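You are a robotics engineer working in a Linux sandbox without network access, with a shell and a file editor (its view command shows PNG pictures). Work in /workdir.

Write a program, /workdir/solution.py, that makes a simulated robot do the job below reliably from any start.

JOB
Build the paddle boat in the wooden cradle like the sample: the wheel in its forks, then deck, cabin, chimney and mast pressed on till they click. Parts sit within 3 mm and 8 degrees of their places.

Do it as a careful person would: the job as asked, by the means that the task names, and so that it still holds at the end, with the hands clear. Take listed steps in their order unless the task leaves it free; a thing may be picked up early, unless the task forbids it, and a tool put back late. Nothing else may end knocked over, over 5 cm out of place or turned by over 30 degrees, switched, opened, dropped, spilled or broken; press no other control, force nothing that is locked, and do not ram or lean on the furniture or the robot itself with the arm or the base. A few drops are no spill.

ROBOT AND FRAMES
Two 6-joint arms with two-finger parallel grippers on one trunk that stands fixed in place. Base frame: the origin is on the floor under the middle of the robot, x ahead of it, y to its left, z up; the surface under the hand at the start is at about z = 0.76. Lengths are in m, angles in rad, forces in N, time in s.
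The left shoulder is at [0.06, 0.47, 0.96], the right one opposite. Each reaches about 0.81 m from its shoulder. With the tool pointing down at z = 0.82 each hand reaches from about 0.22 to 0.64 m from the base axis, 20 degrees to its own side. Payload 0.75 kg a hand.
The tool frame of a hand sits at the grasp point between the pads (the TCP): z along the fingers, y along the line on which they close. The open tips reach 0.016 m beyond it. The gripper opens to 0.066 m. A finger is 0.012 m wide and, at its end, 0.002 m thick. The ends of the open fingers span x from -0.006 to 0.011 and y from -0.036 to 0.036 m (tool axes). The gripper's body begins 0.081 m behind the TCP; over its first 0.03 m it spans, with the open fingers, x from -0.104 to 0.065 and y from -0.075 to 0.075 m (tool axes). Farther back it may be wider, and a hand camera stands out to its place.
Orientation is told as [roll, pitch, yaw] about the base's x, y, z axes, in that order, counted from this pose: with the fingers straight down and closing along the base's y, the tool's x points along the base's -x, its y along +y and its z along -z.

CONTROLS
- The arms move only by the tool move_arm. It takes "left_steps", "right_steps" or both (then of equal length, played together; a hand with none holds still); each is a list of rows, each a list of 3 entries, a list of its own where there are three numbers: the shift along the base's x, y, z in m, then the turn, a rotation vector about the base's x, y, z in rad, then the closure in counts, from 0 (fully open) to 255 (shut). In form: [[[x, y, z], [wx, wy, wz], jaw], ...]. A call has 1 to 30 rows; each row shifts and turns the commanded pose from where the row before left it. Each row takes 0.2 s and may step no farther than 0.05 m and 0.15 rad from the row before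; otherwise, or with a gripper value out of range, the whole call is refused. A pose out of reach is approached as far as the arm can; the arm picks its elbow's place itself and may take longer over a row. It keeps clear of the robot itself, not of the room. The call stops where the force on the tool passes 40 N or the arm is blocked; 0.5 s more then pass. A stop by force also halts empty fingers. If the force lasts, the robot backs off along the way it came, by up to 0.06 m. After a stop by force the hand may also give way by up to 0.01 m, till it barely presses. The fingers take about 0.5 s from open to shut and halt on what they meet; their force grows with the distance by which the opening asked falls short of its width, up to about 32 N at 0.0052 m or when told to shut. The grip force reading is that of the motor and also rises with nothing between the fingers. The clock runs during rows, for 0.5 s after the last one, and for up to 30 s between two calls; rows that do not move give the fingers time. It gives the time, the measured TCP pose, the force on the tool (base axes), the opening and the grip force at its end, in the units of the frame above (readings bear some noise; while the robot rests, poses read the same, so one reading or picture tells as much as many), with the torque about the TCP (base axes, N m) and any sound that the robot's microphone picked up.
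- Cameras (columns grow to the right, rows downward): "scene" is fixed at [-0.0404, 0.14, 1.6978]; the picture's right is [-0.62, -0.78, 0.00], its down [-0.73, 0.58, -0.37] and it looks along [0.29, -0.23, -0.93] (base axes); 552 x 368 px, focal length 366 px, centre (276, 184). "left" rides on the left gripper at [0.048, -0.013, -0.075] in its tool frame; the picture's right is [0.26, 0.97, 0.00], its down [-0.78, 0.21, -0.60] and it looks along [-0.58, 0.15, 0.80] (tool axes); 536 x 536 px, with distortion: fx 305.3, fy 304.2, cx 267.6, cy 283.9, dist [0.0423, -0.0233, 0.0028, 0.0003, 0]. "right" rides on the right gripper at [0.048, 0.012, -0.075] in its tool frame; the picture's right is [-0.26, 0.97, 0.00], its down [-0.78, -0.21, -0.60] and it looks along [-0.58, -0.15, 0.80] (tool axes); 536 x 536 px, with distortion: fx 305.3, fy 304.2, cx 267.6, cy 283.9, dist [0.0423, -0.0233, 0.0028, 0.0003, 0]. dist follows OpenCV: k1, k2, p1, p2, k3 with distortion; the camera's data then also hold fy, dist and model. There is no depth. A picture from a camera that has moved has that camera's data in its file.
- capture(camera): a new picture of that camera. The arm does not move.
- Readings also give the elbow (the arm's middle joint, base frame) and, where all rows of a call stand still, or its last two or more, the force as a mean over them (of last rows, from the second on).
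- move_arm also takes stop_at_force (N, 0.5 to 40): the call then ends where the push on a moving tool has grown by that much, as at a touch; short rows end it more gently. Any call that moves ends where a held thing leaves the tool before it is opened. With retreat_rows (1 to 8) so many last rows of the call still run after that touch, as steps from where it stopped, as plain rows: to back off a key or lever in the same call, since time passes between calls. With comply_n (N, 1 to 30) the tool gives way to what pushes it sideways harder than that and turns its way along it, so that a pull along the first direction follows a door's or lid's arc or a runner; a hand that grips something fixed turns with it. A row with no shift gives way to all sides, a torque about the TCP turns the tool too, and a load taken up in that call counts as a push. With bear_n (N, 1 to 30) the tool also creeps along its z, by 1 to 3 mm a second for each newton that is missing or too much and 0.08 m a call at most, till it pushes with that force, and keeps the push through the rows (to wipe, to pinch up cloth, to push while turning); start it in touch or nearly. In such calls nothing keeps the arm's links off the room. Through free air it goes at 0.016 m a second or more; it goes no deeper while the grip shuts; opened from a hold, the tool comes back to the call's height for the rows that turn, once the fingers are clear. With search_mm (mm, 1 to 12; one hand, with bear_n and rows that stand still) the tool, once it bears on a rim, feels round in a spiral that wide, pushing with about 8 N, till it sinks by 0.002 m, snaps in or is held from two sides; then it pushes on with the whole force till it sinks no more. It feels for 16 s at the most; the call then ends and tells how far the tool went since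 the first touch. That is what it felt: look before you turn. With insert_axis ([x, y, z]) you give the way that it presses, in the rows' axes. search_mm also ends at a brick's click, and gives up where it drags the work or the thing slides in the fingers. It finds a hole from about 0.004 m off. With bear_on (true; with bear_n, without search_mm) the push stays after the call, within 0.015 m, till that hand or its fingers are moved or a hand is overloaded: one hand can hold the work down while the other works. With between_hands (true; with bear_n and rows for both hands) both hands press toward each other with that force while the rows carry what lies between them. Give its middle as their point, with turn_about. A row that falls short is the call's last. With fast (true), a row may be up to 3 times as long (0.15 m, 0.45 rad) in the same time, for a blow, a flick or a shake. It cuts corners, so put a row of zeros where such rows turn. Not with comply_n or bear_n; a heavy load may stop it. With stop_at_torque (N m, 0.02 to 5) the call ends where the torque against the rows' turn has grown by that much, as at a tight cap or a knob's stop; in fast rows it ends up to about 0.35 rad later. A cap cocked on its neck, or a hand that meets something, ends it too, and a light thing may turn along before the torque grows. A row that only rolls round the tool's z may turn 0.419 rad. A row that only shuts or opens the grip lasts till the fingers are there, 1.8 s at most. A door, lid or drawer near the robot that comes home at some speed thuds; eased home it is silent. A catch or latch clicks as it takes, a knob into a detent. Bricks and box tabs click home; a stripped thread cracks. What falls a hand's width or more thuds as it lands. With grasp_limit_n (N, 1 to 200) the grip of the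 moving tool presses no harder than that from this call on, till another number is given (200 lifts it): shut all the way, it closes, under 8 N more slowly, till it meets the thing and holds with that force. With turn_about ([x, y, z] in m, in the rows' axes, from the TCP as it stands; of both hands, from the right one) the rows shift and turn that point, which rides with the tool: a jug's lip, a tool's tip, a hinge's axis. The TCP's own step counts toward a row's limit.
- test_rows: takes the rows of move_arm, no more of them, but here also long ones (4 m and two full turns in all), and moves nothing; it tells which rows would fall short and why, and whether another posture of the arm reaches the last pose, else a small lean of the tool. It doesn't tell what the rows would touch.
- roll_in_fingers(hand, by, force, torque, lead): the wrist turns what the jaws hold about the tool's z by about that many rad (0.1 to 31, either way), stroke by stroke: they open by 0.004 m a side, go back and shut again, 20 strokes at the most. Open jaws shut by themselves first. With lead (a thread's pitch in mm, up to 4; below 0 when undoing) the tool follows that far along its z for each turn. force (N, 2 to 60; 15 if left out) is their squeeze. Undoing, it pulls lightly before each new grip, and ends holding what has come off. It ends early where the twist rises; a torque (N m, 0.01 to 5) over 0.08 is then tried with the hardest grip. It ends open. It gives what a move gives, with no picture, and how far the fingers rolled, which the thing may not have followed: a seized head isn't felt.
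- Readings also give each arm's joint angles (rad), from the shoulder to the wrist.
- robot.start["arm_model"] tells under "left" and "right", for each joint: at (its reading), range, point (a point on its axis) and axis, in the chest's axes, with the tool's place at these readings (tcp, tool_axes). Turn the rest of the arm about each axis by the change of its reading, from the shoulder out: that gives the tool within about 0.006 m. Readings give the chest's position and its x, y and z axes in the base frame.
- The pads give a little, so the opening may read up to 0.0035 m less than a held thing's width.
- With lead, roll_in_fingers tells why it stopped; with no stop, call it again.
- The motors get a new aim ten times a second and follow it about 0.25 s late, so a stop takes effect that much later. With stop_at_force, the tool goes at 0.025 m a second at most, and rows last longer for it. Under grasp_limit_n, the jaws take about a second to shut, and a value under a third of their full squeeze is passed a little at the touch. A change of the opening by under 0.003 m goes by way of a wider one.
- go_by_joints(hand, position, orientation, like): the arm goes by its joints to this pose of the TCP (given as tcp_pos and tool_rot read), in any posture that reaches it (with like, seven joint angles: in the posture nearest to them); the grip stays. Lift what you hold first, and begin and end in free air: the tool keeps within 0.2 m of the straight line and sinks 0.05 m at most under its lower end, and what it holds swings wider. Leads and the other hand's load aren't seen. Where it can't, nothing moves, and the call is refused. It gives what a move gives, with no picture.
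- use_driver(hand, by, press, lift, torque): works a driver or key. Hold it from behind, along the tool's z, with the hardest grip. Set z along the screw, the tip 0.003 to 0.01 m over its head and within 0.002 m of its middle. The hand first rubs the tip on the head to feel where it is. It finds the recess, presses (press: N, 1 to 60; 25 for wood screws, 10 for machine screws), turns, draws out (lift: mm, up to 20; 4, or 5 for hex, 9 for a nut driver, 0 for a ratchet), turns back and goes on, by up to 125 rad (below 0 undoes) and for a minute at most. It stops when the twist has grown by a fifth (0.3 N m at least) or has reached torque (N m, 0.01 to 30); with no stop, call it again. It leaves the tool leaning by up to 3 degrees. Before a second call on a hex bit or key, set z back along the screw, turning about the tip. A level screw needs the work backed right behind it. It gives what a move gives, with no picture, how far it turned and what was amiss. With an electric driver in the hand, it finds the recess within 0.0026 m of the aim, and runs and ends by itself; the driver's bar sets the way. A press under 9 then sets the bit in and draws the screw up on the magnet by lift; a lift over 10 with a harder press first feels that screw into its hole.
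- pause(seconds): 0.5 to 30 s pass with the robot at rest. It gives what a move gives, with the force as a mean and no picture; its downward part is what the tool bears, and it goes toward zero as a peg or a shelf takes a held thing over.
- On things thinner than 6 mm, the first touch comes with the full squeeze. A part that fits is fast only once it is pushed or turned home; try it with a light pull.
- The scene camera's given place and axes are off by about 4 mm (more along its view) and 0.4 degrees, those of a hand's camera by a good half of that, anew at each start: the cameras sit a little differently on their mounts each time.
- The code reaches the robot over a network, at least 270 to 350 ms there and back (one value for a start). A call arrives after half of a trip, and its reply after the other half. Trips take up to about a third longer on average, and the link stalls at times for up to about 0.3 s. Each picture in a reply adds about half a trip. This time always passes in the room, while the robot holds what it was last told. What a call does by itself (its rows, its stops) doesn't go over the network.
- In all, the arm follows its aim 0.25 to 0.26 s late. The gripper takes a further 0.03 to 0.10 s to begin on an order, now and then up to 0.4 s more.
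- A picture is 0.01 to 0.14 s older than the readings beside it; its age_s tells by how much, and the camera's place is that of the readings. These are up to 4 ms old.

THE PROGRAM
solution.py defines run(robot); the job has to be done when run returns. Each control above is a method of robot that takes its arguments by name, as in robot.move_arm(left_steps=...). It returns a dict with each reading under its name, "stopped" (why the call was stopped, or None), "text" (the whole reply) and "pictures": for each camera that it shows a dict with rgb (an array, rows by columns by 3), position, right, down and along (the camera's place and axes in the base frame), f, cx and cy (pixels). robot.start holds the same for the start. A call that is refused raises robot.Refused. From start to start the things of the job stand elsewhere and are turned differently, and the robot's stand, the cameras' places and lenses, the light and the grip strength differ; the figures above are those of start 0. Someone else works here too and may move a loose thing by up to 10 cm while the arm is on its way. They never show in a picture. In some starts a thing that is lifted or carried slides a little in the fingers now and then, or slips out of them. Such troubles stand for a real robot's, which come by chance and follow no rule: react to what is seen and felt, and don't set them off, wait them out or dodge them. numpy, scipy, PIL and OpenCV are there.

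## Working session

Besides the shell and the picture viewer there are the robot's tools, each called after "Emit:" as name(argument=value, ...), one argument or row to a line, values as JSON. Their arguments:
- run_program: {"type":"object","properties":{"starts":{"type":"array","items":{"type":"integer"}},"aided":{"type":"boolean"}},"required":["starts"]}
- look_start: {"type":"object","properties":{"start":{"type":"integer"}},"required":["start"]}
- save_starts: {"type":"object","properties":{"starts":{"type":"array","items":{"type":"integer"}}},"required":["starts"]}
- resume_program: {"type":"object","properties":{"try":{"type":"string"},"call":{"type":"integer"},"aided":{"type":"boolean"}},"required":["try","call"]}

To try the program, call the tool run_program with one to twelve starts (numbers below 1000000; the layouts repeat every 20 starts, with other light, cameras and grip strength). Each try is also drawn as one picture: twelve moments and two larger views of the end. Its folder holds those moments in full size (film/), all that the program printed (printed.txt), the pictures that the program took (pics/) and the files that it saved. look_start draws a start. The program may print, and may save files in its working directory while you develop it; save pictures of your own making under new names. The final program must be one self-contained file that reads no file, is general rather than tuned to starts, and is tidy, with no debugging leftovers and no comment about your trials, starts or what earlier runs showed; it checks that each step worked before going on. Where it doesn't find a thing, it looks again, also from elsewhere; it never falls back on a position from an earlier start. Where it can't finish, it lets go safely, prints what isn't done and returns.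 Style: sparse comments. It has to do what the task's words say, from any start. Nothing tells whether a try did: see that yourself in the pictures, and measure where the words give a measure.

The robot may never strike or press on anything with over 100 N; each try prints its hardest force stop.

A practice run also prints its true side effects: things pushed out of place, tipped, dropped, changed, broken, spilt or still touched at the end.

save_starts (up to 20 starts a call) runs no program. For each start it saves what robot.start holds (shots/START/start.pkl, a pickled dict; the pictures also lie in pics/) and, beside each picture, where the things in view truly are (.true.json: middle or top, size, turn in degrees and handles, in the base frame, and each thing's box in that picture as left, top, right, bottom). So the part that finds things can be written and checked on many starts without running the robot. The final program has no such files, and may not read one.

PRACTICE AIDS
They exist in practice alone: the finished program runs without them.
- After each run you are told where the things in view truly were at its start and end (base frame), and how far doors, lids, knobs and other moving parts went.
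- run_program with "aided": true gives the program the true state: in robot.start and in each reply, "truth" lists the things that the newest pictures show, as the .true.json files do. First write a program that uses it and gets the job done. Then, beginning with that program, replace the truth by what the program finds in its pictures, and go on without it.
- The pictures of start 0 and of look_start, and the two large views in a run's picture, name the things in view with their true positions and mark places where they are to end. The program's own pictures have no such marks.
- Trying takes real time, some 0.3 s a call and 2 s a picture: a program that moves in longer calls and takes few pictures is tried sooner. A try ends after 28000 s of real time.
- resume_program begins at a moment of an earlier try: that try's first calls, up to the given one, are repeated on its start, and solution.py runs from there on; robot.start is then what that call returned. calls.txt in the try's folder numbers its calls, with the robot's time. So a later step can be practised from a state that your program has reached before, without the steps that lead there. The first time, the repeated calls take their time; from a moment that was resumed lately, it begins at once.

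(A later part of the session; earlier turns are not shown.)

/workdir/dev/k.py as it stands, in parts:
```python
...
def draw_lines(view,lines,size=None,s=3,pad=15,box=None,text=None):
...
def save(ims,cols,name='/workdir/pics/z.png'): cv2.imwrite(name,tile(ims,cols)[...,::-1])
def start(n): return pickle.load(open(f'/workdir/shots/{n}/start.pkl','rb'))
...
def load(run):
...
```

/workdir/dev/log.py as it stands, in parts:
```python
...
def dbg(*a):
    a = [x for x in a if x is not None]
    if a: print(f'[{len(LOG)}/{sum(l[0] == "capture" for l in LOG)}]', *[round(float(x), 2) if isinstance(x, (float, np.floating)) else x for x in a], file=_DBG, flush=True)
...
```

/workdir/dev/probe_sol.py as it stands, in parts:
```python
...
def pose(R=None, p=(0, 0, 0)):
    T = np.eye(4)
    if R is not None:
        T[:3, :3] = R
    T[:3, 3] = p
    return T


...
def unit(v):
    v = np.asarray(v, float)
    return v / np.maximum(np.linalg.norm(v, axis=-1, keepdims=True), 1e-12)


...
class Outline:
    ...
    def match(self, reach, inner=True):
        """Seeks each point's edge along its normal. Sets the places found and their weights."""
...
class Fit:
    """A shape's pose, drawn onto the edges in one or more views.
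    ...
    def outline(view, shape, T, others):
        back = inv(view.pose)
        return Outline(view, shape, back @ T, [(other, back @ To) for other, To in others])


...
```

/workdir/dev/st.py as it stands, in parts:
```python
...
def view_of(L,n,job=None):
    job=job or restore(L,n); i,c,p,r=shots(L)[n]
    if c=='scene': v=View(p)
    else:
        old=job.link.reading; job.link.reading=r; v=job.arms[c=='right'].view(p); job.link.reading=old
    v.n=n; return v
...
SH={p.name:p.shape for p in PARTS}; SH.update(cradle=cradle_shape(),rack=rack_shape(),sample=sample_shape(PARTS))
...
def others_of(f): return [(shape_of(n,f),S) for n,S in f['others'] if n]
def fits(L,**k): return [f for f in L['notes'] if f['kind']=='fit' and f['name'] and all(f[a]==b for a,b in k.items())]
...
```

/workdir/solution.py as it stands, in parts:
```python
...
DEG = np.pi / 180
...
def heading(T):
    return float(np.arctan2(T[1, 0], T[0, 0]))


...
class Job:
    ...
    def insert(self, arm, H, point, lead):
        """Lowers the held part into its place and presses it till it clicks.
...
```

View /workdir/pics/z1.png

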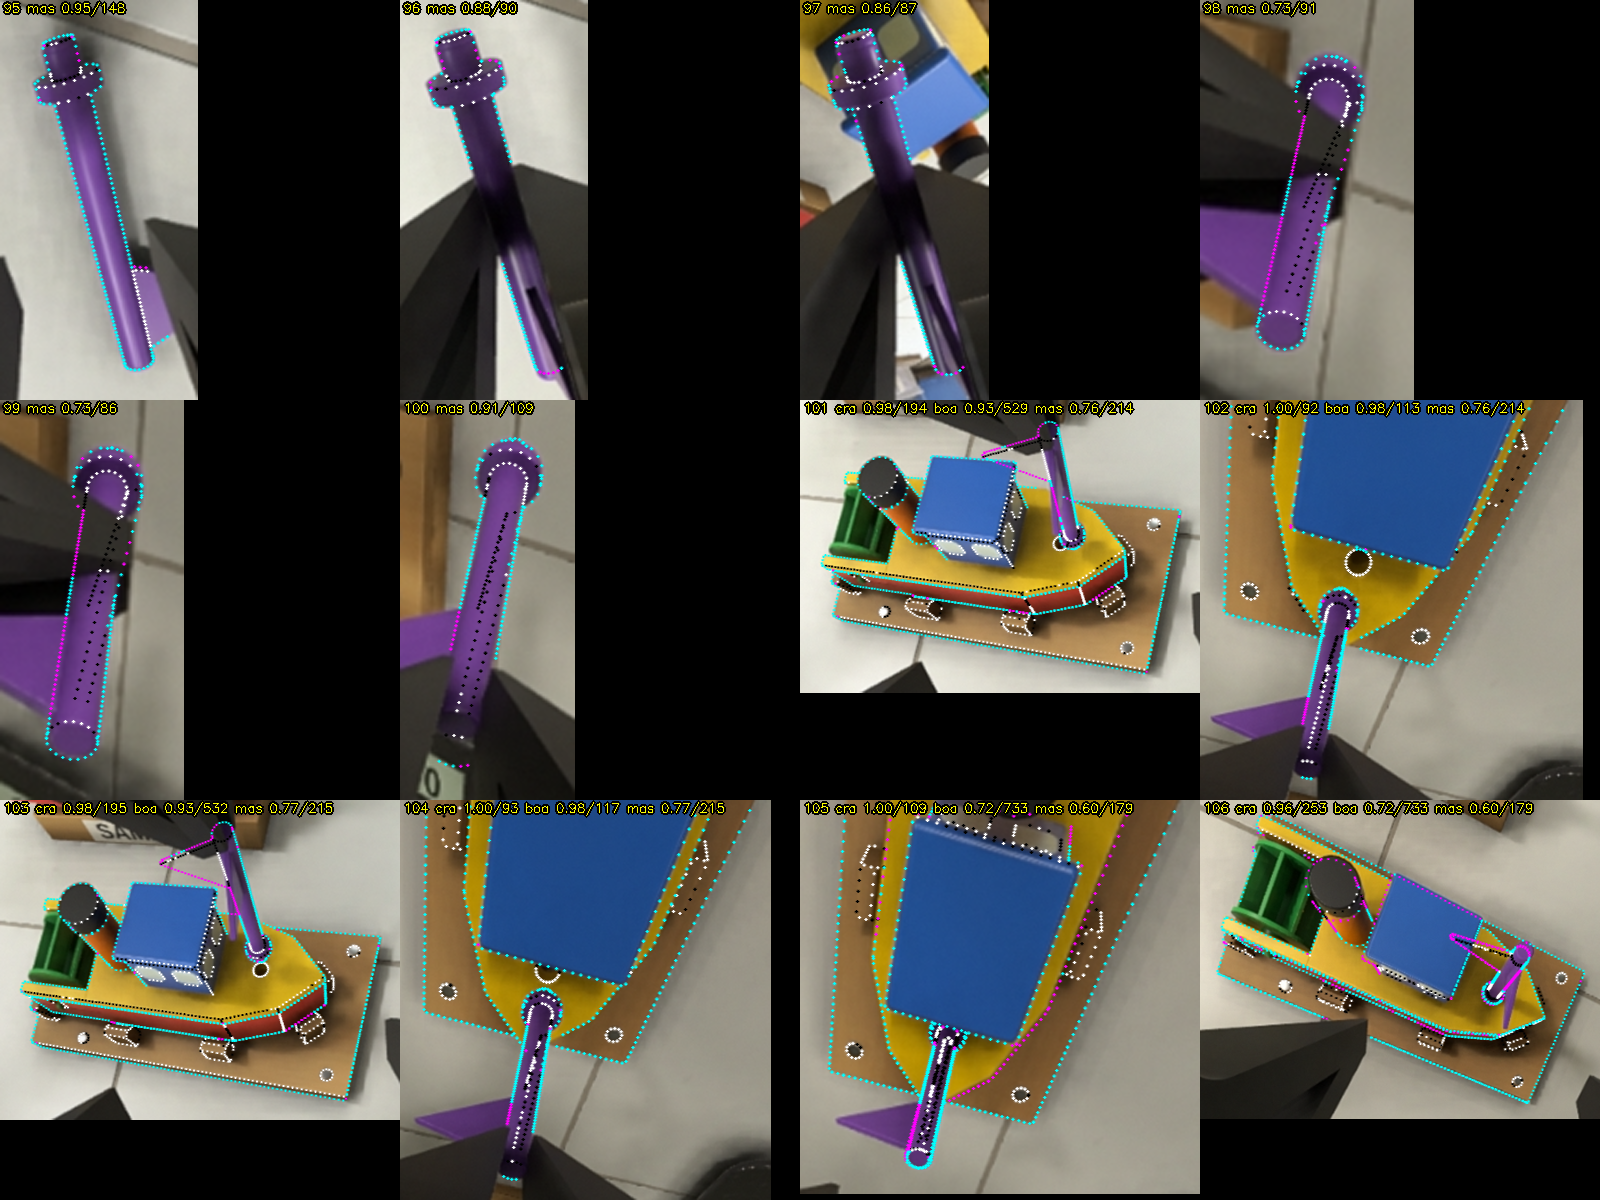

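View /workdir/pics/z.png

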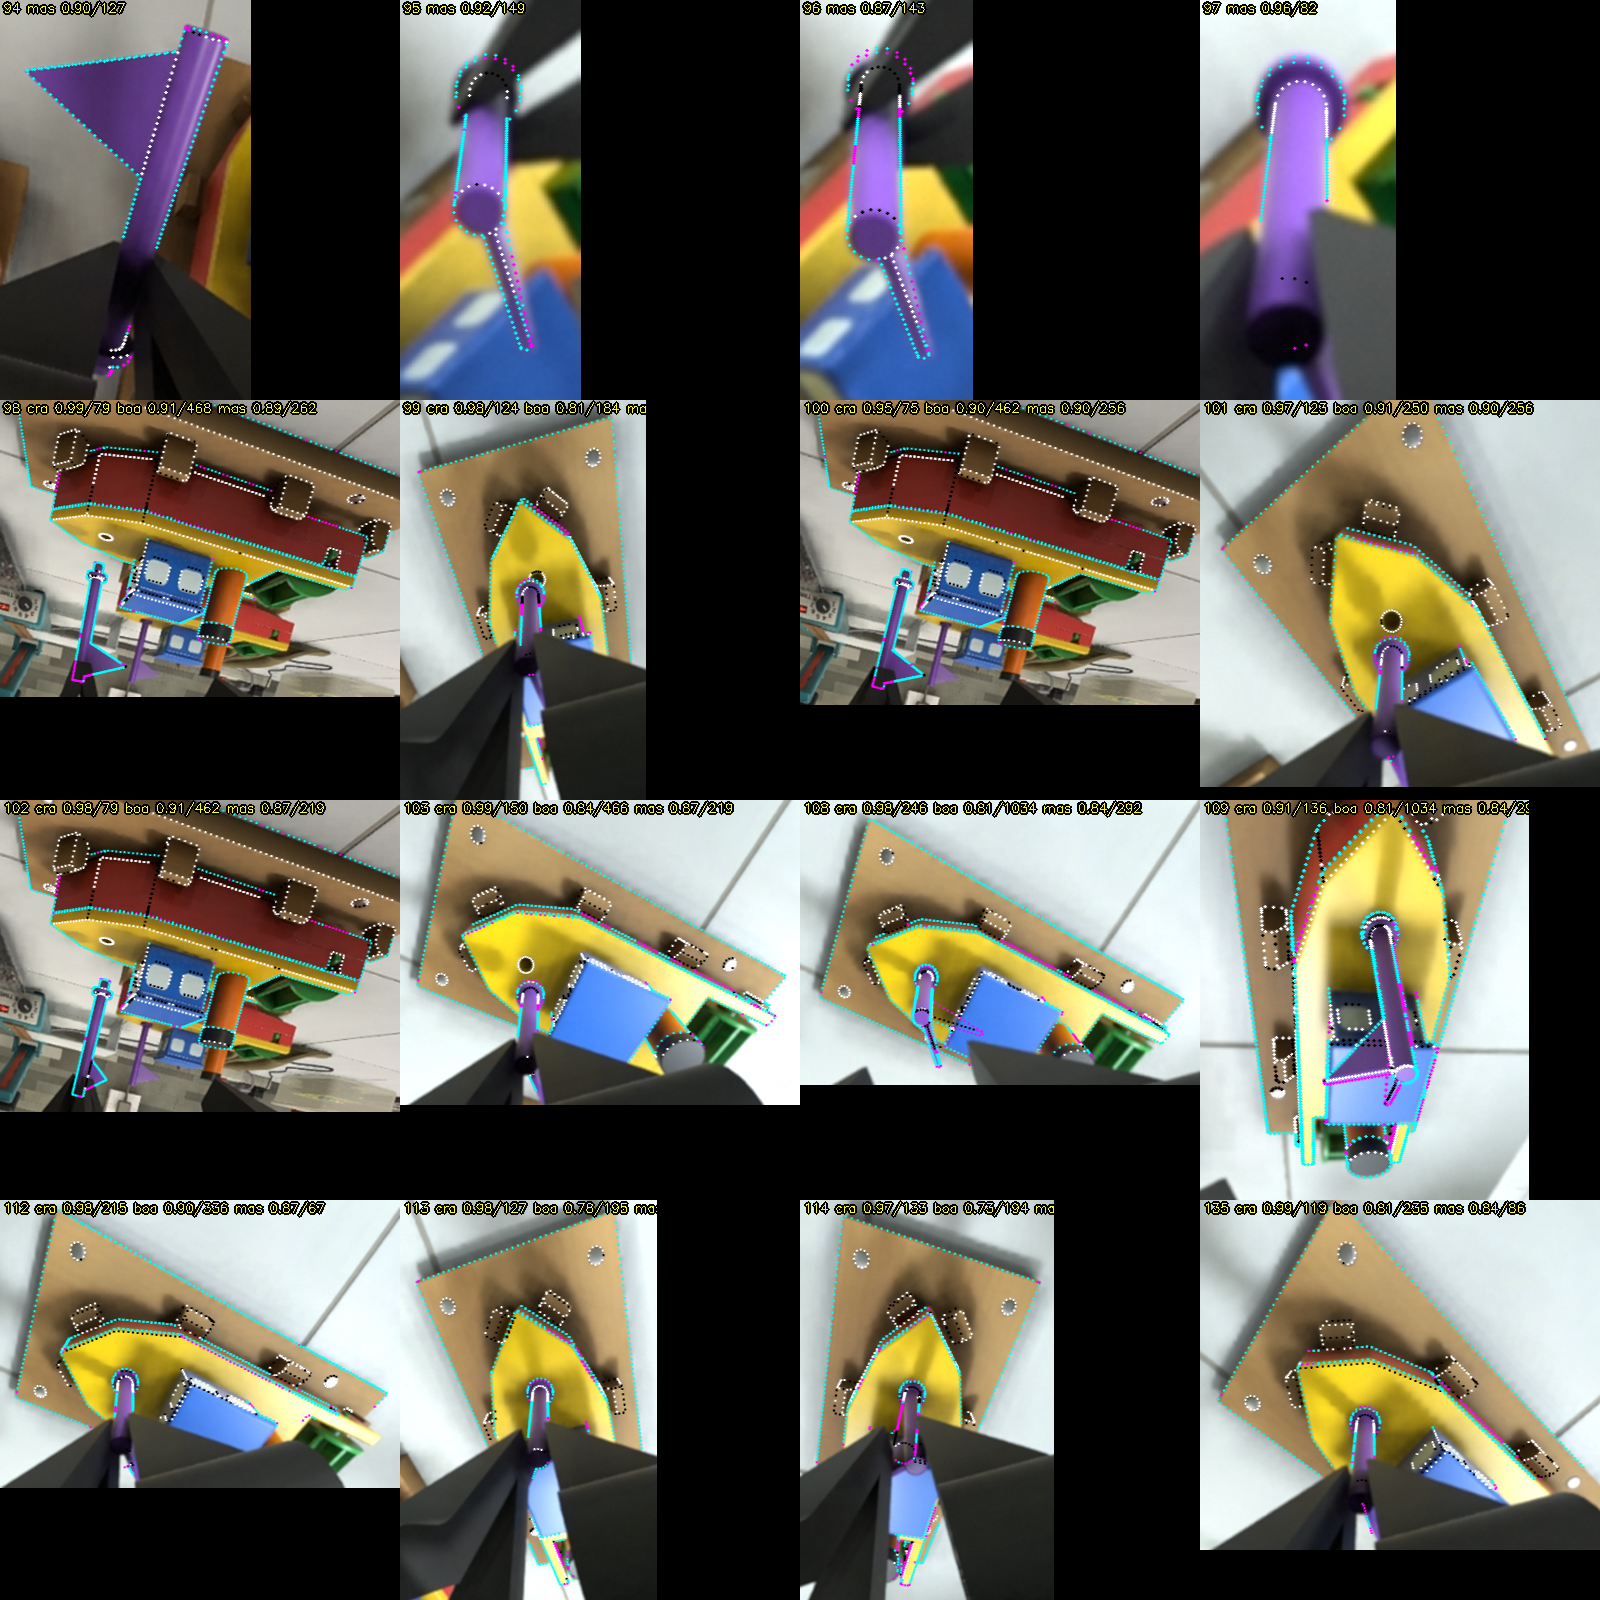

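```bash
cd /workdir; sed -n 60,92p src/b_parts.py; sed -n '/^class Fit/,/^def /p' src/c_view.py; python - <<'EOF'
import glob,re
rows=[]
for f in sorted(glob.glob('runs/04[2-9]*/dbg.txt')+glob.glob('runs/05*/dbg.txt')):
    t=open(f).read(); 
    m=re.search(r'mast sits \[([^\]]*)\] ([\d.]+)',t)
    if not m: continue
    pre=t[:m.start()]; k=max(x.start() for x in re.finditer(r'\] mast (left|right)',pre)); pre=pre[k:]
    w=[(a[0],float(b.split()[-1])) for a,b in re.findall(r'(watched|slid|sees) \[([^\]]*)\]',pre)]
    print(f[5:18],m.group(1).split()[-1],m.group(2),' '.join(f'{a}{b:.0f}' for a,b in w if abs(b)>4), t.count('  turn '))
EOF
```

```text
def chimney_shape():
    return Shape([cylinder(8.75, 0, 30.3, ORANGE), cylinder(9.3, 30.3, 38.3, BLACK),
                  cylinder(3.4, -5.5, 0, ORANGE)], step=1.2)


def mast_shape():
    flag = [(0, 36.6), (-26.2, 47.6), (0, 58.6)]
    return Shape([cylinder(3.2, 2.7, 60.4, PURPLE), cylinder(5.5, 0, 2.7, PURPLE), cylinder(2.6, -5.5, 0, PURPLE),
                  loft([(x, -0.8, z) for x, z in flag], [(x, 0.8, z) for x, z in flag], PURPLE)], step=1.2)


def cradle_shape():
    def post(x, y, degrees, half):
        side = [(0, 0), (8.7, 0), (8.7, 14.1), (4.5, 14.1), (0, 9.6)]
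        solid = loft([(u, -half, z) for u, z in side], [(u, half, z) for u, z in side], WOOD)
        return solid.moved(pose(rot_z(degrees * DEG), (x, y, 0)))

    solids, marks = [box(-95.3, 99.1, -44.8, 44.8, -PLATE, 0, WOOD)], []
    for s in (1, -1):
        solids += [post(-31.6, s * 27.9, s * 90, 6.8), post(26.3, s * 27.9, s * 90, 6.8),
                   post(-80.5, s * 24, 180, 4.85), post(70.5, s * 9.6, s * 47, 5.8)]
        marks += [(ring_edges(3.2, 0.3, x, s * y, 12), WOOD) for x, y in ((-60.3, 37), (86.8, 35))]
    return Shape(solids, marks, step=2.5)


def rack_shape():
    holes = [(ring_edges(4.5, 0, -25.1), WOOD), (ring_edges(3.6, 0, 25.1), WOOD)]
    return Shape([box(-45.1, 45.1, -17.9, 17.9, -13.6, 0, WOOD)], holes, step=2.5)


def finger_solids(width):
class Fit:
    """A shape's pose, drawn onto the edges in one or more views.

    firm is the inverse covariance of the first guess; others are shapes, with their poses, that may hide it.
    """

    def __init__(self, views, shape, T, firm, reaches=(8, 5, 3, 2), others=()):
        anchor, swell = T, 0.0
        self.info = np.zeros((6, 6))
        for reach in reaches:
            lines = [self.outline(view, shape, T, others).match(reach, inner=reach < 5) for view in views]
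            if sum(np.count_nonzero(line.weight) for line in lines) < 6:
                break
            for k in range(4):
                H, g = np.zeros((7, 7)), np.zeros(7)
                for line in lines:
                    seen = inv(line.view.pose) @ T
                    r = line.misses(seen) + swell * line.rim
                    w = line.weight / (1 + (r / max(0.45, reach / (2.0 + k))) ** 2) ** 2 / max(0.7, reach / 3) ** 2
                    J = np.c_[line.slopes(seen) @ both_ways(line.view.pose).T, line.rim]
                    H += J.T @ (J * w[:, None])
                    g += J.T @ (w * r)
                H[6, 6] += SWELL ** -2
                g[6] += swell * SWELL ** -2
                self.info = H[:6, :6] - np.outer(H[:6, 6], H[6, :6]) / H[6, 6]
                H[:6, :6] += firm
                g[:6] += firm @ gap(T, anchor)
                d = -np.linalg.solve(H, g)
                T, swell = nudged(T, d), swell + d[6]
        self.pose = T
        self.lines = [self.outline(view, shape, T, others).match(2.5) for view in views]
        rim = np.concatenate([line.rim for line in self.lines])
        hit = np.concatenate([(line.weight > 0.12) & (np.abs(line.offset) < 1.3) for line in self.lines])
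        self.count, self.expected = int((hit & rim).sum()), int(rim.sum())
        self.share = self.count / max(self.expected, 1)
        length = np.concatenate([line.length for line in self.lines])
        self.merit = float(length @ np.where(rim, np.where(hit, 1, -0.7), np.where(hit, 0.4, -0.2)))
        self.inner = int((hit & ~rim).sum()) / max(int((~rim).sum()), 10)

    @staticmethod
    def outline(view, shape, T, others):
        back = inv(view.pose)
        return Outline(view, shape, back @ T, [(other, back @ To) for other, To in others])


class Patch:
    """The piece of a view around a point, as far as it has a thing's colours."""

    def __init__(self, view, thing, point, hidden, seed=None):
        self.view, self.thing = view, thing
        radius = thing.shape.radius * view.pixels_per_mm(point)
        self.scale = min(1.0, 45 / radius)
        self.margin = int(0.5 * radius * self.scale) + 2
        half = int(1.9 * radius + 6)
        self.corner = np.round(view.pixels(point)).astype(int) - half
        self.size = (int(2 * half * self.scale),) * 2
        warp = np.c_[np.eye(2), 0.5 - self.corner] * self.scale - [[0, 0, 0.5]]

        def cut(image):
            image = cv2.GaussianBlur(image.astype(np.float32), (0, 0), 0.35 / self.scale)
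            return cv2.warpAffine(image, warp, self.size)

        self.free = cut(hidden == 0)
        self.like = {c: cut(view.likeness(c)) * self.free for c in thing.colours}
        self.total = {c: float((like * (1 if seed is None else cut(seed))).sum()) for c, like in self.like.items()}
        self.total.pop(BLACK, None)

    def paint(self, T):
        return self.view.paint(self.thing.shape.solids, T, self.corner, self.size, self.scale)

    def overlap(self, T):
        """How well the thing at T covers its colour, from 0 to 1, and the share of it that is in sight."""
        labels = self.paint(T)
        own = np.isin(labels, np.add(self.thing.colours, 1))
        common = {c: like[labels == c + 1].sum() for c, like in self.like.items()}
        seen, left = self.free[own].sum(), sum(max(total - common[c], 0) for c, total in self.total.items())
        return sum(common.values()) / max(seen + left, 1), seen / max(own.sum(), 1)

    def slide(self, T):
        """Shifts the thing over the table to where it covers its colour best."""
        m = self.margin
        labels = self.paint(T)[m:-m, m:-m]
        masks = {c: (labels == c + 1).astype(np.float32) for c in self.like}
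        common = {c: cv2.matchTemplate(self.like[c], masks[c], cv2.TM_CCORR) for c in masks}
        left = sum(np.maximum(total - common[c], 0) for c, total in self.total.items())
        whole = sum(masks.values())
        seen = cv2.matchTemplate(self.free, whole, cv2.TM_CCORR)
        score = sum(common.values()) / (0.9 * seen + 0.1 * whole.sum() + left + 1)
        dy, dx = np.unravel_index(score.argmax(), score.shape)
        middle = self.thing.middle(T)
        moved = self.view.on_level([self.view.pixels(middle) + np.array([dx - m, dy - m]) / self.scale], middle[2])
        return float(score[dy, dx]), shift(*(moved[0] - middle)) @ T


def blobs(view, thing, hidden, level):
042_start120/ 2.4 0.92  0
042_start121/ -0.6 0.94  0
042_start125/ -0.3 0.99  0
042_start128/ 0.8 0.96  0
042_start132/ -0.7 0.83 w-6 0
042_start134/ 0.5 0.95  0
042_start135/ -0.2 0.95  0
042_start136/ 0.7 0.95  0
042_start138/ 1.3 0.93  0
042_start139/ -0.3 0.96  0
042_start143/ 2.2 0.83 s-11 0
043_start2003 2.5 0.95  0
043_start2029 1.4 0.97 s-5 w5 0
043_start2051 -0.9 0.97  0
043_start2066 2.6 0.93  0
043_start2090 0.2 0.95  0
043_start2115 0.1 0.97  0
043_start2137 1.1 0.96  0
043_start2141 -1.6 0.98  0
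043_start2164 -0.9 0.83  0
043_start2187 0.8 0.89  0
043_start2214 -0.2 0.97  0
043_start2239 -0.5 0.85 s-6 0
044_start4000 2.9 0.93 w5 0
044_start4021 0. 0.95  0
044_start4042 1. 0.97  0
044_start4065 -0.2 0.96  0
044_start4088 0.3 0.97 s20 0
044_start4112 1.3 0.97 s7 0
044_start4133 0.6 0.98  0
044_start4156 0. 0.95  0
044_start4178 1.4 0.86  0
044_start4199 -0.1 0.92 s-18 w17 0
044_start4203 0.4 0.94  0
044_start4229 0.3 0.98  0
049_start5001 -4. 0.94 s5 0
049_start5003 -0.1 0.93  0
049_start5008 -1.5 0.98 s22 w-4 0
049_start5009 -0. 0.95  0
052_start5009 -0.2 0.96  0
053_start6010 0.6 0.93  0
053_start6011 1. 0.96  0
053_start6012 -0.5 0.95 s-5 0
053_start6013 0.2 0.98  0
053_start6014 0.2 0.98 s4 0
053_start6015 0. 0.98  0
053_start6016 0.7 0.93  0
053_start6017 0.4 0.94 w-4 0
053_start6018 2.3 0.89  0
053_start6019 -0.6 0.94  0
053_start6028 -0.1 0.96 s16 0
054_start6029 1.9 0.98  0
055_start6100 2. 0.93  0
055_start6101 0.3 0.6  0
055_start6102 -0.4 0.96  0
055_start6103 -1.4 0.96  0
055_start6104 -0.2 0.9  0
055_start6105 -0.3 0.97  0
055_start6106 -50.5 0.84 w-19 w-33 22
055_start6107 0.9 0.84 s4 0
055_start6108 -0.1 0.95  0
```

```bash
cd /workdir/dev; cat st.py | head -60; python - <<'EOF'
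import sys,pickle; sys.path.insert(0,'/workdir')
from solution import *
L=pickle.load(open('/workdir/runs/055_start6106/log.pkl','rb'))
for x in L['notes']:
    if x['kind']=='fit' and x['name']=='mast' and x['views'][0][0] in (97,99,101):
        print([v[0] for v in x['views']],x['caller'],'start',round(heading(x['start'])/DEG),'end',round(heading(x['pose'])/DEG,1),np.round(x['pose'][:3,3],1),round(x['share'],2),x['count'],round(x['inner'],2))
EOF
```

```text
"""python st.py RUN "range(a,b)" size cols [full]: draws the fits that the run itself made"""
from k import *
def restore(L,n=None,state=None):
    s=state or next(x for x in L['notes'] if x['kind']=='state' and x['n']==n)
    job=Job(Still(L)); W=job.world; W.table=s['table']; W.uncluttered=s.get('uncluttered',None if W.table is None else np.full(W.table.shape,30.))
    job.link.reading=next((r for name,_,r in L['log'][:s['at']][::-1] if name!='capture' and not isinstance(r,str)),L['start'])
    for t in W.things:
        t.pose,stay,t.in_place=s['things'][t.name]
        if stay: t.stay=Stay(t.pose,firmness(.5,.3)); W.stays.append(t.stay)
    if s['boat'] is not None: W.grow_boat(s['boat']); W.boat.in_place=not s.get('adrift')
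    for a in W.arms:
        for k_,v in s['arms'][a.side].items(): setattr(a,k_,v)
        a.held=next((p for p in W.parts if p.name==a.held),None)
    return job
def view_of(L,n,job=None):
    job=job or restore(L,n); i,c,p,r=shots(L)[n]
    if c=='scene': v=View(p)
    else:
        old=job.link.reading; job.link.reading=r; v=job.arms[c=='right'].view(p); job.link.reading=old
    v.n=n; return v
PARTS=make_parts(); _B={}
SH={p.name:p.shape for p in PARTS}; SH.update(cradle=cradle_shape(),rack=rack_shape(),sample=sample_shape(PARTS))
def shape_of(name,f):
    if name!='boat': return SH.get(name)
    key=tuple(f['boat_parts'])
    if key not in _B: _B[key]=joined([(p.shape,p.home) for p in PARTS if p.colours[0] in key])
    return _B[key]
def others_of(f): return [(shape_of(n,f),S) for n,S in f['others'] if n]
def fits(L,**k): return [f for f in L['notes'] if f['kind']=='fit' and f['name'] and all(f[a]==b for a,b in k.items())]
def show(L,pics,size=300,cols=5,full=False,only=None):
    ims=[]
    for n in pics:
        if n>=len(shots(L)): break
        last={}; v=view_of(L,n)
        for f in fits(L):
            for m,P in f['views']:
                if m==n and (only is None or f['name'] in only):
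                    o=last.get(f['name'])
                    if not o or f['caller']!=o[0]['caller'] or f['share']>=o[0]['share']: last[f['name']]=(f,P)
        lines=[]
        for f,P in last.values():
            v.pose=P; lines.append(Fit.outline(v,shape_of(f['name'],f),f['pose'],others_of(f)).match(2.5))
        ims.append(draw_lines(v,lines,size,text=f'{n} '+' '.join(f"{k_[:3]} {f['share']:.2f}/{f['count']}" for k_,(f,_) in last.items()),box=(0,0,v.width,v.height) if full or not last else None))
    save(ims,cols)
if __name__=='__main__':
    a=sys.argv; show(load(a[1]),eval('list('+a[2]+')'),int(a[3]),int(a[4]),'full' in a,[x for x in a[5:] if x!='full'] or None)
[97] fit_held start 169 end 165.9 [449.9  26.9 871.6] 0.95 89 0.84
[97] fit_held start -178 end -178.3 [450.1  27.  871.3] 0.96 82 0.93
[97] fit_held start 155 end 155.9 [450.   27.  871.4] 0.68 82 0.86
[97] fit_held start -163 end -161.6 [450.1  27.  871.3] 0.96 80 0.93
[97] fit_held start 134 end 135.1 [450.1  27.  871.3] 0.95 81 0.95
[99, 98] fit_held start -88 end -91.0 [380.9 -83.  823.5] 0.75 211 0.32
[99, 98] fit_held start -70 end -69.0 [381.4 -83.  823.8] 0.89 262 0.37
[99, 98] fit_held start -106 end -91.8 [381.  -83.  823.5] 0.75 210 0.32
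[99, 98] fit_held start -48 end -65.3 [381.4 -83.  823.8] 0.88 258 0.42
[99, 98] fit_held start -128 end -118.2 [381.1 -83.  824.2] 0.82 209 0.43
[99, 98] fit_held start -88 end -91.0 [380.9 -83.  823.5] 0.75 211 0.32
[99, 98] fit_held start -88 end -90.9 [380.9 -83.1 823.6] 0.76 211 0.31
[99, 98] fit_held start -88 end -90.9 [380.9 -83.  823.5] 0.75 211 0.28
[99, 98] fit_held start -88 end -91.0 [380.9 -83.  823.5] 0.75 211 0.32
[99, 98] fit_held start -88 end -91.0 [380.9 -83.  823.6] 0.76 212 0.32
[99, 98] fit_held start -88 end -91.2 [380.9 -83.  823.5] 0.75 210 0.31
[99, 98] fit_held start -88 end -90.9 [380.9 -83.1 823.6] 0.75 211 0.31
[99, 98] fit_held start -88 end -90.9 [380.9 -83.1 823.6] 0.76 211 0.29
[99, 98] fit_held start -88 end -91.0 [380.9 -83.  823.5] 0.75 211 0.29
[99, 98] fit_held start -88 end -90.9 [380.9 -83.1 823.6] 0.76 212 0.35
[99, 98] fit_held start -88 end -84.0 [384.8 -74.8 821.1] 0.24 54 0.24
[99, 98] fit_held start -100 end -91.5 [381.  -83.  823.5] 0.75 211 0.31
[99, 98] fit_held start -76 end -70.1 [381.5 -83.  823.8] 0.88 260 0.39
[101, 100] fit_held start -90 end -95.4 [381.2 -78.6 825.1] 0.84 211 0.66
[101, 100] fit_held start -72 end -57.0 [381.2 -78.6 824.9] 0.89 254 0.7
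[101, 100] fit_held start -108 end -110.2 [381.1 -78.7 824.9] 0.87 226 0.65
[101, 100] fit_held start -50 end -54.5 [381.2 -78.6 825. ] 0.9 256 0.73
[101, 100] fit_held start -130 end -110.3 [381.1 -78.7 824.9] 0.88 228 0.65
```

```bash
cd /workdir/dev; cat > t26.py <<'EOF'
from st import *
L=load(sys.argv[1]); ims=[]
for n,idx in eval(sys.argv[2]):
    v=view_of(L,n); fs=[f for f in fits(L,name='mast') if any(m==n for m,_ in f['views'])]
    for i in idx:
        f=fs[i]; v.pose=[P for m,P in f['views'] if m==n][0]
        ims.append(draw_lines(v,[Fit.outline(v,SH['mast'],f['pose'],others_of(f)).match(2.5)],500,text=f"{n} {heading(f['pose'])/DEG:.0f} {f['share']:.2f}"))
        print(n,i,np.round(f['pose'][:3,2],3),np.round(unit(f['pose'][:3,3]-v.pose[:3,3]),2))
save(ims,4)
EOF
python t26.py 055_start6106 "[(98,(0,1)),(99,(0,1)),(100,(2,1)),(101,(2,1))]"
```

```text
98 0 [0.01 0.04 1.  ] [ 0.96  0.05 -0.28]
98 1 [-0.01  0.04  1.  ] [ 0.96  0.05 -0.28]
99 0 [0.01 0.04 1.  ] [ 0.07  0.25 -0.96]
99 1 [-0.01  0.04  1.  ] [ 0.08  0.26 -0.96]
100 2 [ 0.02 -0.01  1.  ] [ 0.96  0.07 -0.27]
100 1 [ 0.01 -0.02  1.  ] [ 0.96  0.07 -0.27]
101 2 [ 0.02 -0.01  1.  ] [ 0.18  0.26 -0.95]
101 1 [ 0.01 -0.02  1.  ] [ 0.18  0.26 -0.95]
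```

View /workdir/pics/z.png

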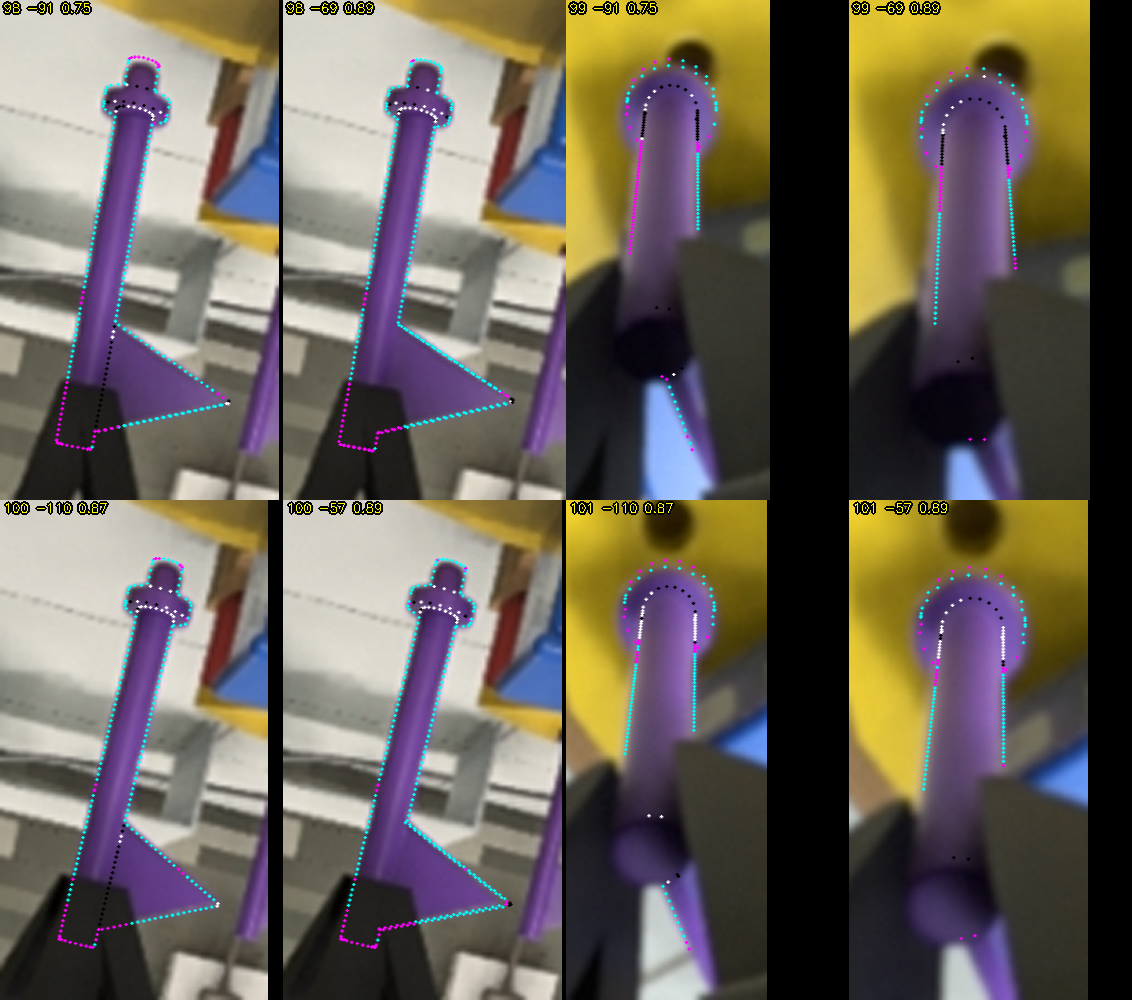

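```bash
cd /workdir; sed -n '/^class Outline/,/^class Fit/p' src/c_view.py; sed -n 118,174p src/a_geom.py; sed -n 250,319p src/a_geom.py
```

```text
class Outline:
    """The edge points of a shape that a view shows, for a pose T in the camera's frame."""

    def __init__(self, view, shape, T, others=()):
        self.view = view
        eye = inv(T)[:3, 3]
        points, along, colour = shape.samples(eye)
        P = apply(T, points)
        uv = view.project(P)
        index = np.flatnonzero((P[:, 2] > 15) & view.within(uv))
        if len(index):
            index = index[view.blind[uv[index, 1].astype(int), uv[index, 0].astype(int)] == 0]
        if len(index):
            index = index[shape.first_hit(eye, points[index], 0.12)[0] > 1 - 0.7 / P[index, 2]]
        for other, To in others:
            if len(index):
                back = inv(To)
                index = index[other.first_hit(back[:3, 3], apply(back, P[index]), -0.3)[0] > 1 - 2.5 / P[index, 2]]
        across = np.cross(along[index], unit(points[index] - eye))
        index, across = (a[np.linalg.norm(across, axis=1) > 0.25] for a in (index, across))
        self.index, self.points = index, points[index]
        self.colour, self.length = colour[index], np.linalg.norm(across, axis=1)
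        self.rim = np.zeros(len(index), bool)
        self.normal = np.zeros((len(index), 2))
        self.uv = uv[index]
        if not len(index):
            return
        across = unit(across) * (1.5 * P[index, 2] / view.f[0])[:, None]
        colours = np.array([s.colour for s in shape.solids])
        sides = []
        for sign in (1, -1):
            t, which = shape.first_hit(eye, self.points + sign * across)
            sides.append(np.where(np.isfinite(t), colours[which], -1))
        flip = (sides[0] == self.colour) & (sides[1] != self.colour)
        self.rim = (sides[0] == self.colour) != (sides[1] == self.colour)
        across[flip] *= -1
        tangent = unit(view.project(apply(T, self.points + 0.2 * along[index])) - self.uv)
        self.normal = np.c_[-tangent[:, 1], tangent[:, 0]]
        outward = view.project(apply(T, self.points + across)) - self.uv
        self.normal *= np.sign((self.normal * outward).sum(1) + 1e-9)[:, None]
        self.points += shape.rounding(eye, len(points))[index]
        self.uv = view.project(apply(T, self.points))

    def match(self, reach, inner=True):
        """Seeks each point's edge along its normal. Sets the places found and their weights."""
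        view, n = self.view, len(self.index)
        self.found, self.weight, self.offset = self.uv.copy(), np.zeros(n), np.zeros(n)
        if not n:
            return self
        pitch = 0.5 if reach < 6 else 1.0
        s = np.arange(-reach - 3, reach + 3.01, pitch)
        line = self.uv[:, None] + s[None, :, None] * self.normal[:, None]
        side = np.c_[-self.normal[:, 1], self.normal[:, 0]][:, None]
        rgb = sum(sample(view.smooth, line + k * side) for k in (-1.2, 0, 1.2)) / 3
        like = np.zeros((n, len(s)), np.float32)
        for c in np.unique(self.colour):
            like[self.colour == c] = sample(view.likeness(c), line[self.colour == c])
        hidden = sample(view.blind, line).astype(bool) | ~view.within(line, 0)
        a, b = int(round(1 / pitch)), int(round(2.5 / pitch))
        mid = slice(b, len(s) - b)
        slope = np.linalg.norm(np.roll(rgb, -a, 1) - np.roll(rgb, a, 1), axis=2)
        peak = ((slope >= np.roll(slope, 1, 1)) & (slope > np.roll(slope, -1, 1)))[:, mid]
        inside, outside = like[:, :-2 * b], like[:, 2 * b:]
        level = slope[:, mid] / (12 + 0.15 * np.linalg.norm(rgb[:, mid], axis=2))
        strength = np.minimum(level, 1.0)
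        rim = strength * np.clip(inside - outside + 0.15 * inside, 0, 1) * (0.8 + 0.05 * np.minimum(level, 4))
        rim = np.maximum(rim, 0.25 * strength * (1 - outside) * (level > 0.4) * inner)
        crease = 0.5 * strength * (0.5 + 0.5 * np.maximum(inside, outside)) * (level > 0.2) * inner
        score = np.where(self.rim[:, None], rim, crease) * peak * ~hidden[:, mid] * (np.abs(s[mid]) <= reach)
        best = (score * np.exp(-0.5 * (s[mid] / (0.7 * reach)) ** 2)).argmax(1)
        rows = np.arange(n)
        lo, top, hi = (slope[rows, best + b + k] for k in (-1, 0, 1))
        self.offset = s[best + b] + pitch * np.clip(0.5 * (lo - hi) / np.minimum(lo - 2 * top + hi, -1e-6), -1, 1)
        self.found = self.uv + self.offset[:, None] * self.normal
        self.weight = np.where(score[rows, best] > 0.08, score[rows, best], 0)
        return self

    def misses(self, T):
        return ((self.view.project(apply(T, self.points)) - self.found) * self.normal).sum(1)

    def slopes(self, T):
        """How the misses change with a nudge of T."""
        P = apply(T, self.points)
        g = np.stack([((self.view.project(P + 0.01 * e) - self.view.project(P)) * self.normal).sum(1) / 0.01
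                      for e in np.eye(3)], 1)
        return np.c_[g, np.cross(P - T[:3, 3], g)]


class Fit:
def firmness(shifts, degrees):
    """The inverse covariance of a pose that is known to within these amounts."""
    return np.diag(np.r_[np.ones(3) * shifts, np.ones(3) * degrees * DEG] ** -2.0)


# ---------------------------------------------------------------- shapes

class Solid:
    """A convex piece of a part, with its sharp edges."""

    def __init__(self, corners, colour, edges=None):
        self.corners = np.asarray(corners, float)
        self.colour = colour
        self.cone, self.bevel = None, 0.0
        eq = ConvexHull(self.corners).equations
        self.planes = eq[np.unique(np.round(eq, 4) + 0.0, axis=0, return_index=True)[1]]
        self.edges = np.zeros((0, 2, 3)) if edges is None else np.asarray(edges, float)

    def moved(self, T):
        out = rounded(Solid(apply(T, self.corners), self.colour, apply(T, self.edges)), self.bevel)
        if self.cone:
            out.cone = (T @ self.cone[0],) + self.cone[1:]
        return out

    def bulges(self, points):
        """For points on the edges: the way to each from the axis of its rounding."""
        depth, normals = points @ self.planes[:, :3].T + self.planes[:, 3], self.planes[:, :3]
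        a = normals[depth.argmax(1)]
        b = normals[np.where(a @ normals.T < 0.9, depth, -1e6).argmax(1)]
        return self.bevel * (a + b) / np.maximum(1 + (a * b).sum(1), 0.3)[:, None]


def rounded(solid, radius):
    solid.bevel = radius
    return solid


def loop_edges(ring):
    return np.stack([ring, np.roll(ring, -1, 0)], 1)


def loft(lower, upper, colour):
    lower, upper = np.asarray(lower, float), np.asarray(upper, float)
    edges = np.concatenate([loop_edges(lower), loop_edges(upper), np.stack([lower, upper], 1)])
    return Solid(np.r_[lower, upper], colour, edges)


def at_height(outline, z):
    return np.c_[np.asarray(outline, float), np.full(len(outline), float(z))]


def prism(outline, z0, z1, colour):
    return loft(at_height(outline, z0), at_height(outline, z1), colour)


def rectangle(x0, x1, y0, y1):
    return np.array([[x0, y0], [x1, y0], [x1, y1], [x0, y1]], float)

    def filled(self, points, along):
        """The share of a small ring round each edge point that lies within the shape."""
        a = unit(np.cross(along, [0.31, 0.53, 0.79]))
        b = np.cross(along, a)
        turns = (np.arange(24) + 0.37) * np.pi / 12
        return np.mean([self.depth(points + 0.6 * (np.cos(t) * a + np.sin(t) * b)) < 0.02 for t in turns], 0)

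    def samples(self, eye):
        """Points on the edges and on the round pieces' outlines as seen from eye."""
        points, along, colour = [self.points], [self.along], [self.colour]
        for s, n in zip(self.cones, self.cone_counts):
            T, r0, z0, r1, z1 = s.cone
            e = apply(inv(T), eye)
            share = (np.arange(n) + 0.5) / n
            reach = (r0 + (r1 - r0) * (e[2] - z0) / (z1 - z0)) / max(np.hypot(e[0], e[1]), 1e-6)
            for side in (-1, 1):
                a = np.arctan2(e[1], e[0]) + side * np.arccos(np.clip(reach, -1, 1))
                d = np.array([np.cos(a), np.sin(a), 0])
                p0, p1 = apply(T, d * r0 + UP * z0), apply(T, d * r1 + UP * z1)
                points.append(p0 + share[:, None] * (p1 - p0))
                along.append(np.tile(unit(p1 - p0), (n, 1)))
                colour.append(np.full(n, s.colour))
        return np.concatenate(points), np.concatenate(along), np.concatenate(colour)

    def rounding(self, eye, count):
        """How the rounding of the edges shifts the samples' outline as seen from eye."""
        across = unit(np.cross(self.along, self.points - eye))
        out = (self.bulge * across).sum(1)
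        shifts = -across * (np.sign(out) * np.maximum(np.abs(out) - self.bevel, 0))[:, None]
        return np.r_[shifts, np.zeros((count - len(shifts), 3))]

    def first_hit(self, eye, targets, shrink=0.0):
        """For rays from eye: the share of the way to each target at which the shape is met, and its solid."""
        d = (targets - eye).astype(np.float32)
        start = (self.planes[..., :3] @ eye.astype(np.float32) + self.planes[..., 3] + shrink)[..., None]
        rate = self.planes[..., :3] @ d.T
        rate[np.abs(rate) < 1e-6] = 1e-6
        t = -start / rate
        enter = np.where(rate < 0, t, 0).max(1)
        leave = np.where(rate > 0, t, 1e6).min(1)
        enter[enter >= leave] = np.inf
        return enter.min(0), enter.argmin(0)

    def moved(self, T):
        return [s.moved(T) for s in self.solids], [(apply(T, e), c) for e, c in self.marks]


def distance(a, A, b, B):
    """About how far apart two shapes are at these poses; zero where they overlap, and rough from 30 on."""
    rough = norm(apply(A, a.middle) - apply(B, b.middle)) - a.radius - b.radius
    if rough > 30:
        return rough
    least, T = 30.0, inv(B) @ A
    for first, second, T in ((a, b, T), (b, a, inv(T))):
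        P = apply(T, first.spots)
        P = P[((P > second.low - least) & (P < second.high + least)).all(1)]
        if len(P):
            least = min(least, max(float(second.depth(P).min()), 0.0))
    return least


def joined(items, step=2.0):
    """One shape of several, each given with its pose."""
    solids, marks = [], []
    for shape, T in items:
        s, m = shape.moved(T)
        solids += s
        marks += m
    return Shape(solids, marks, step)
```

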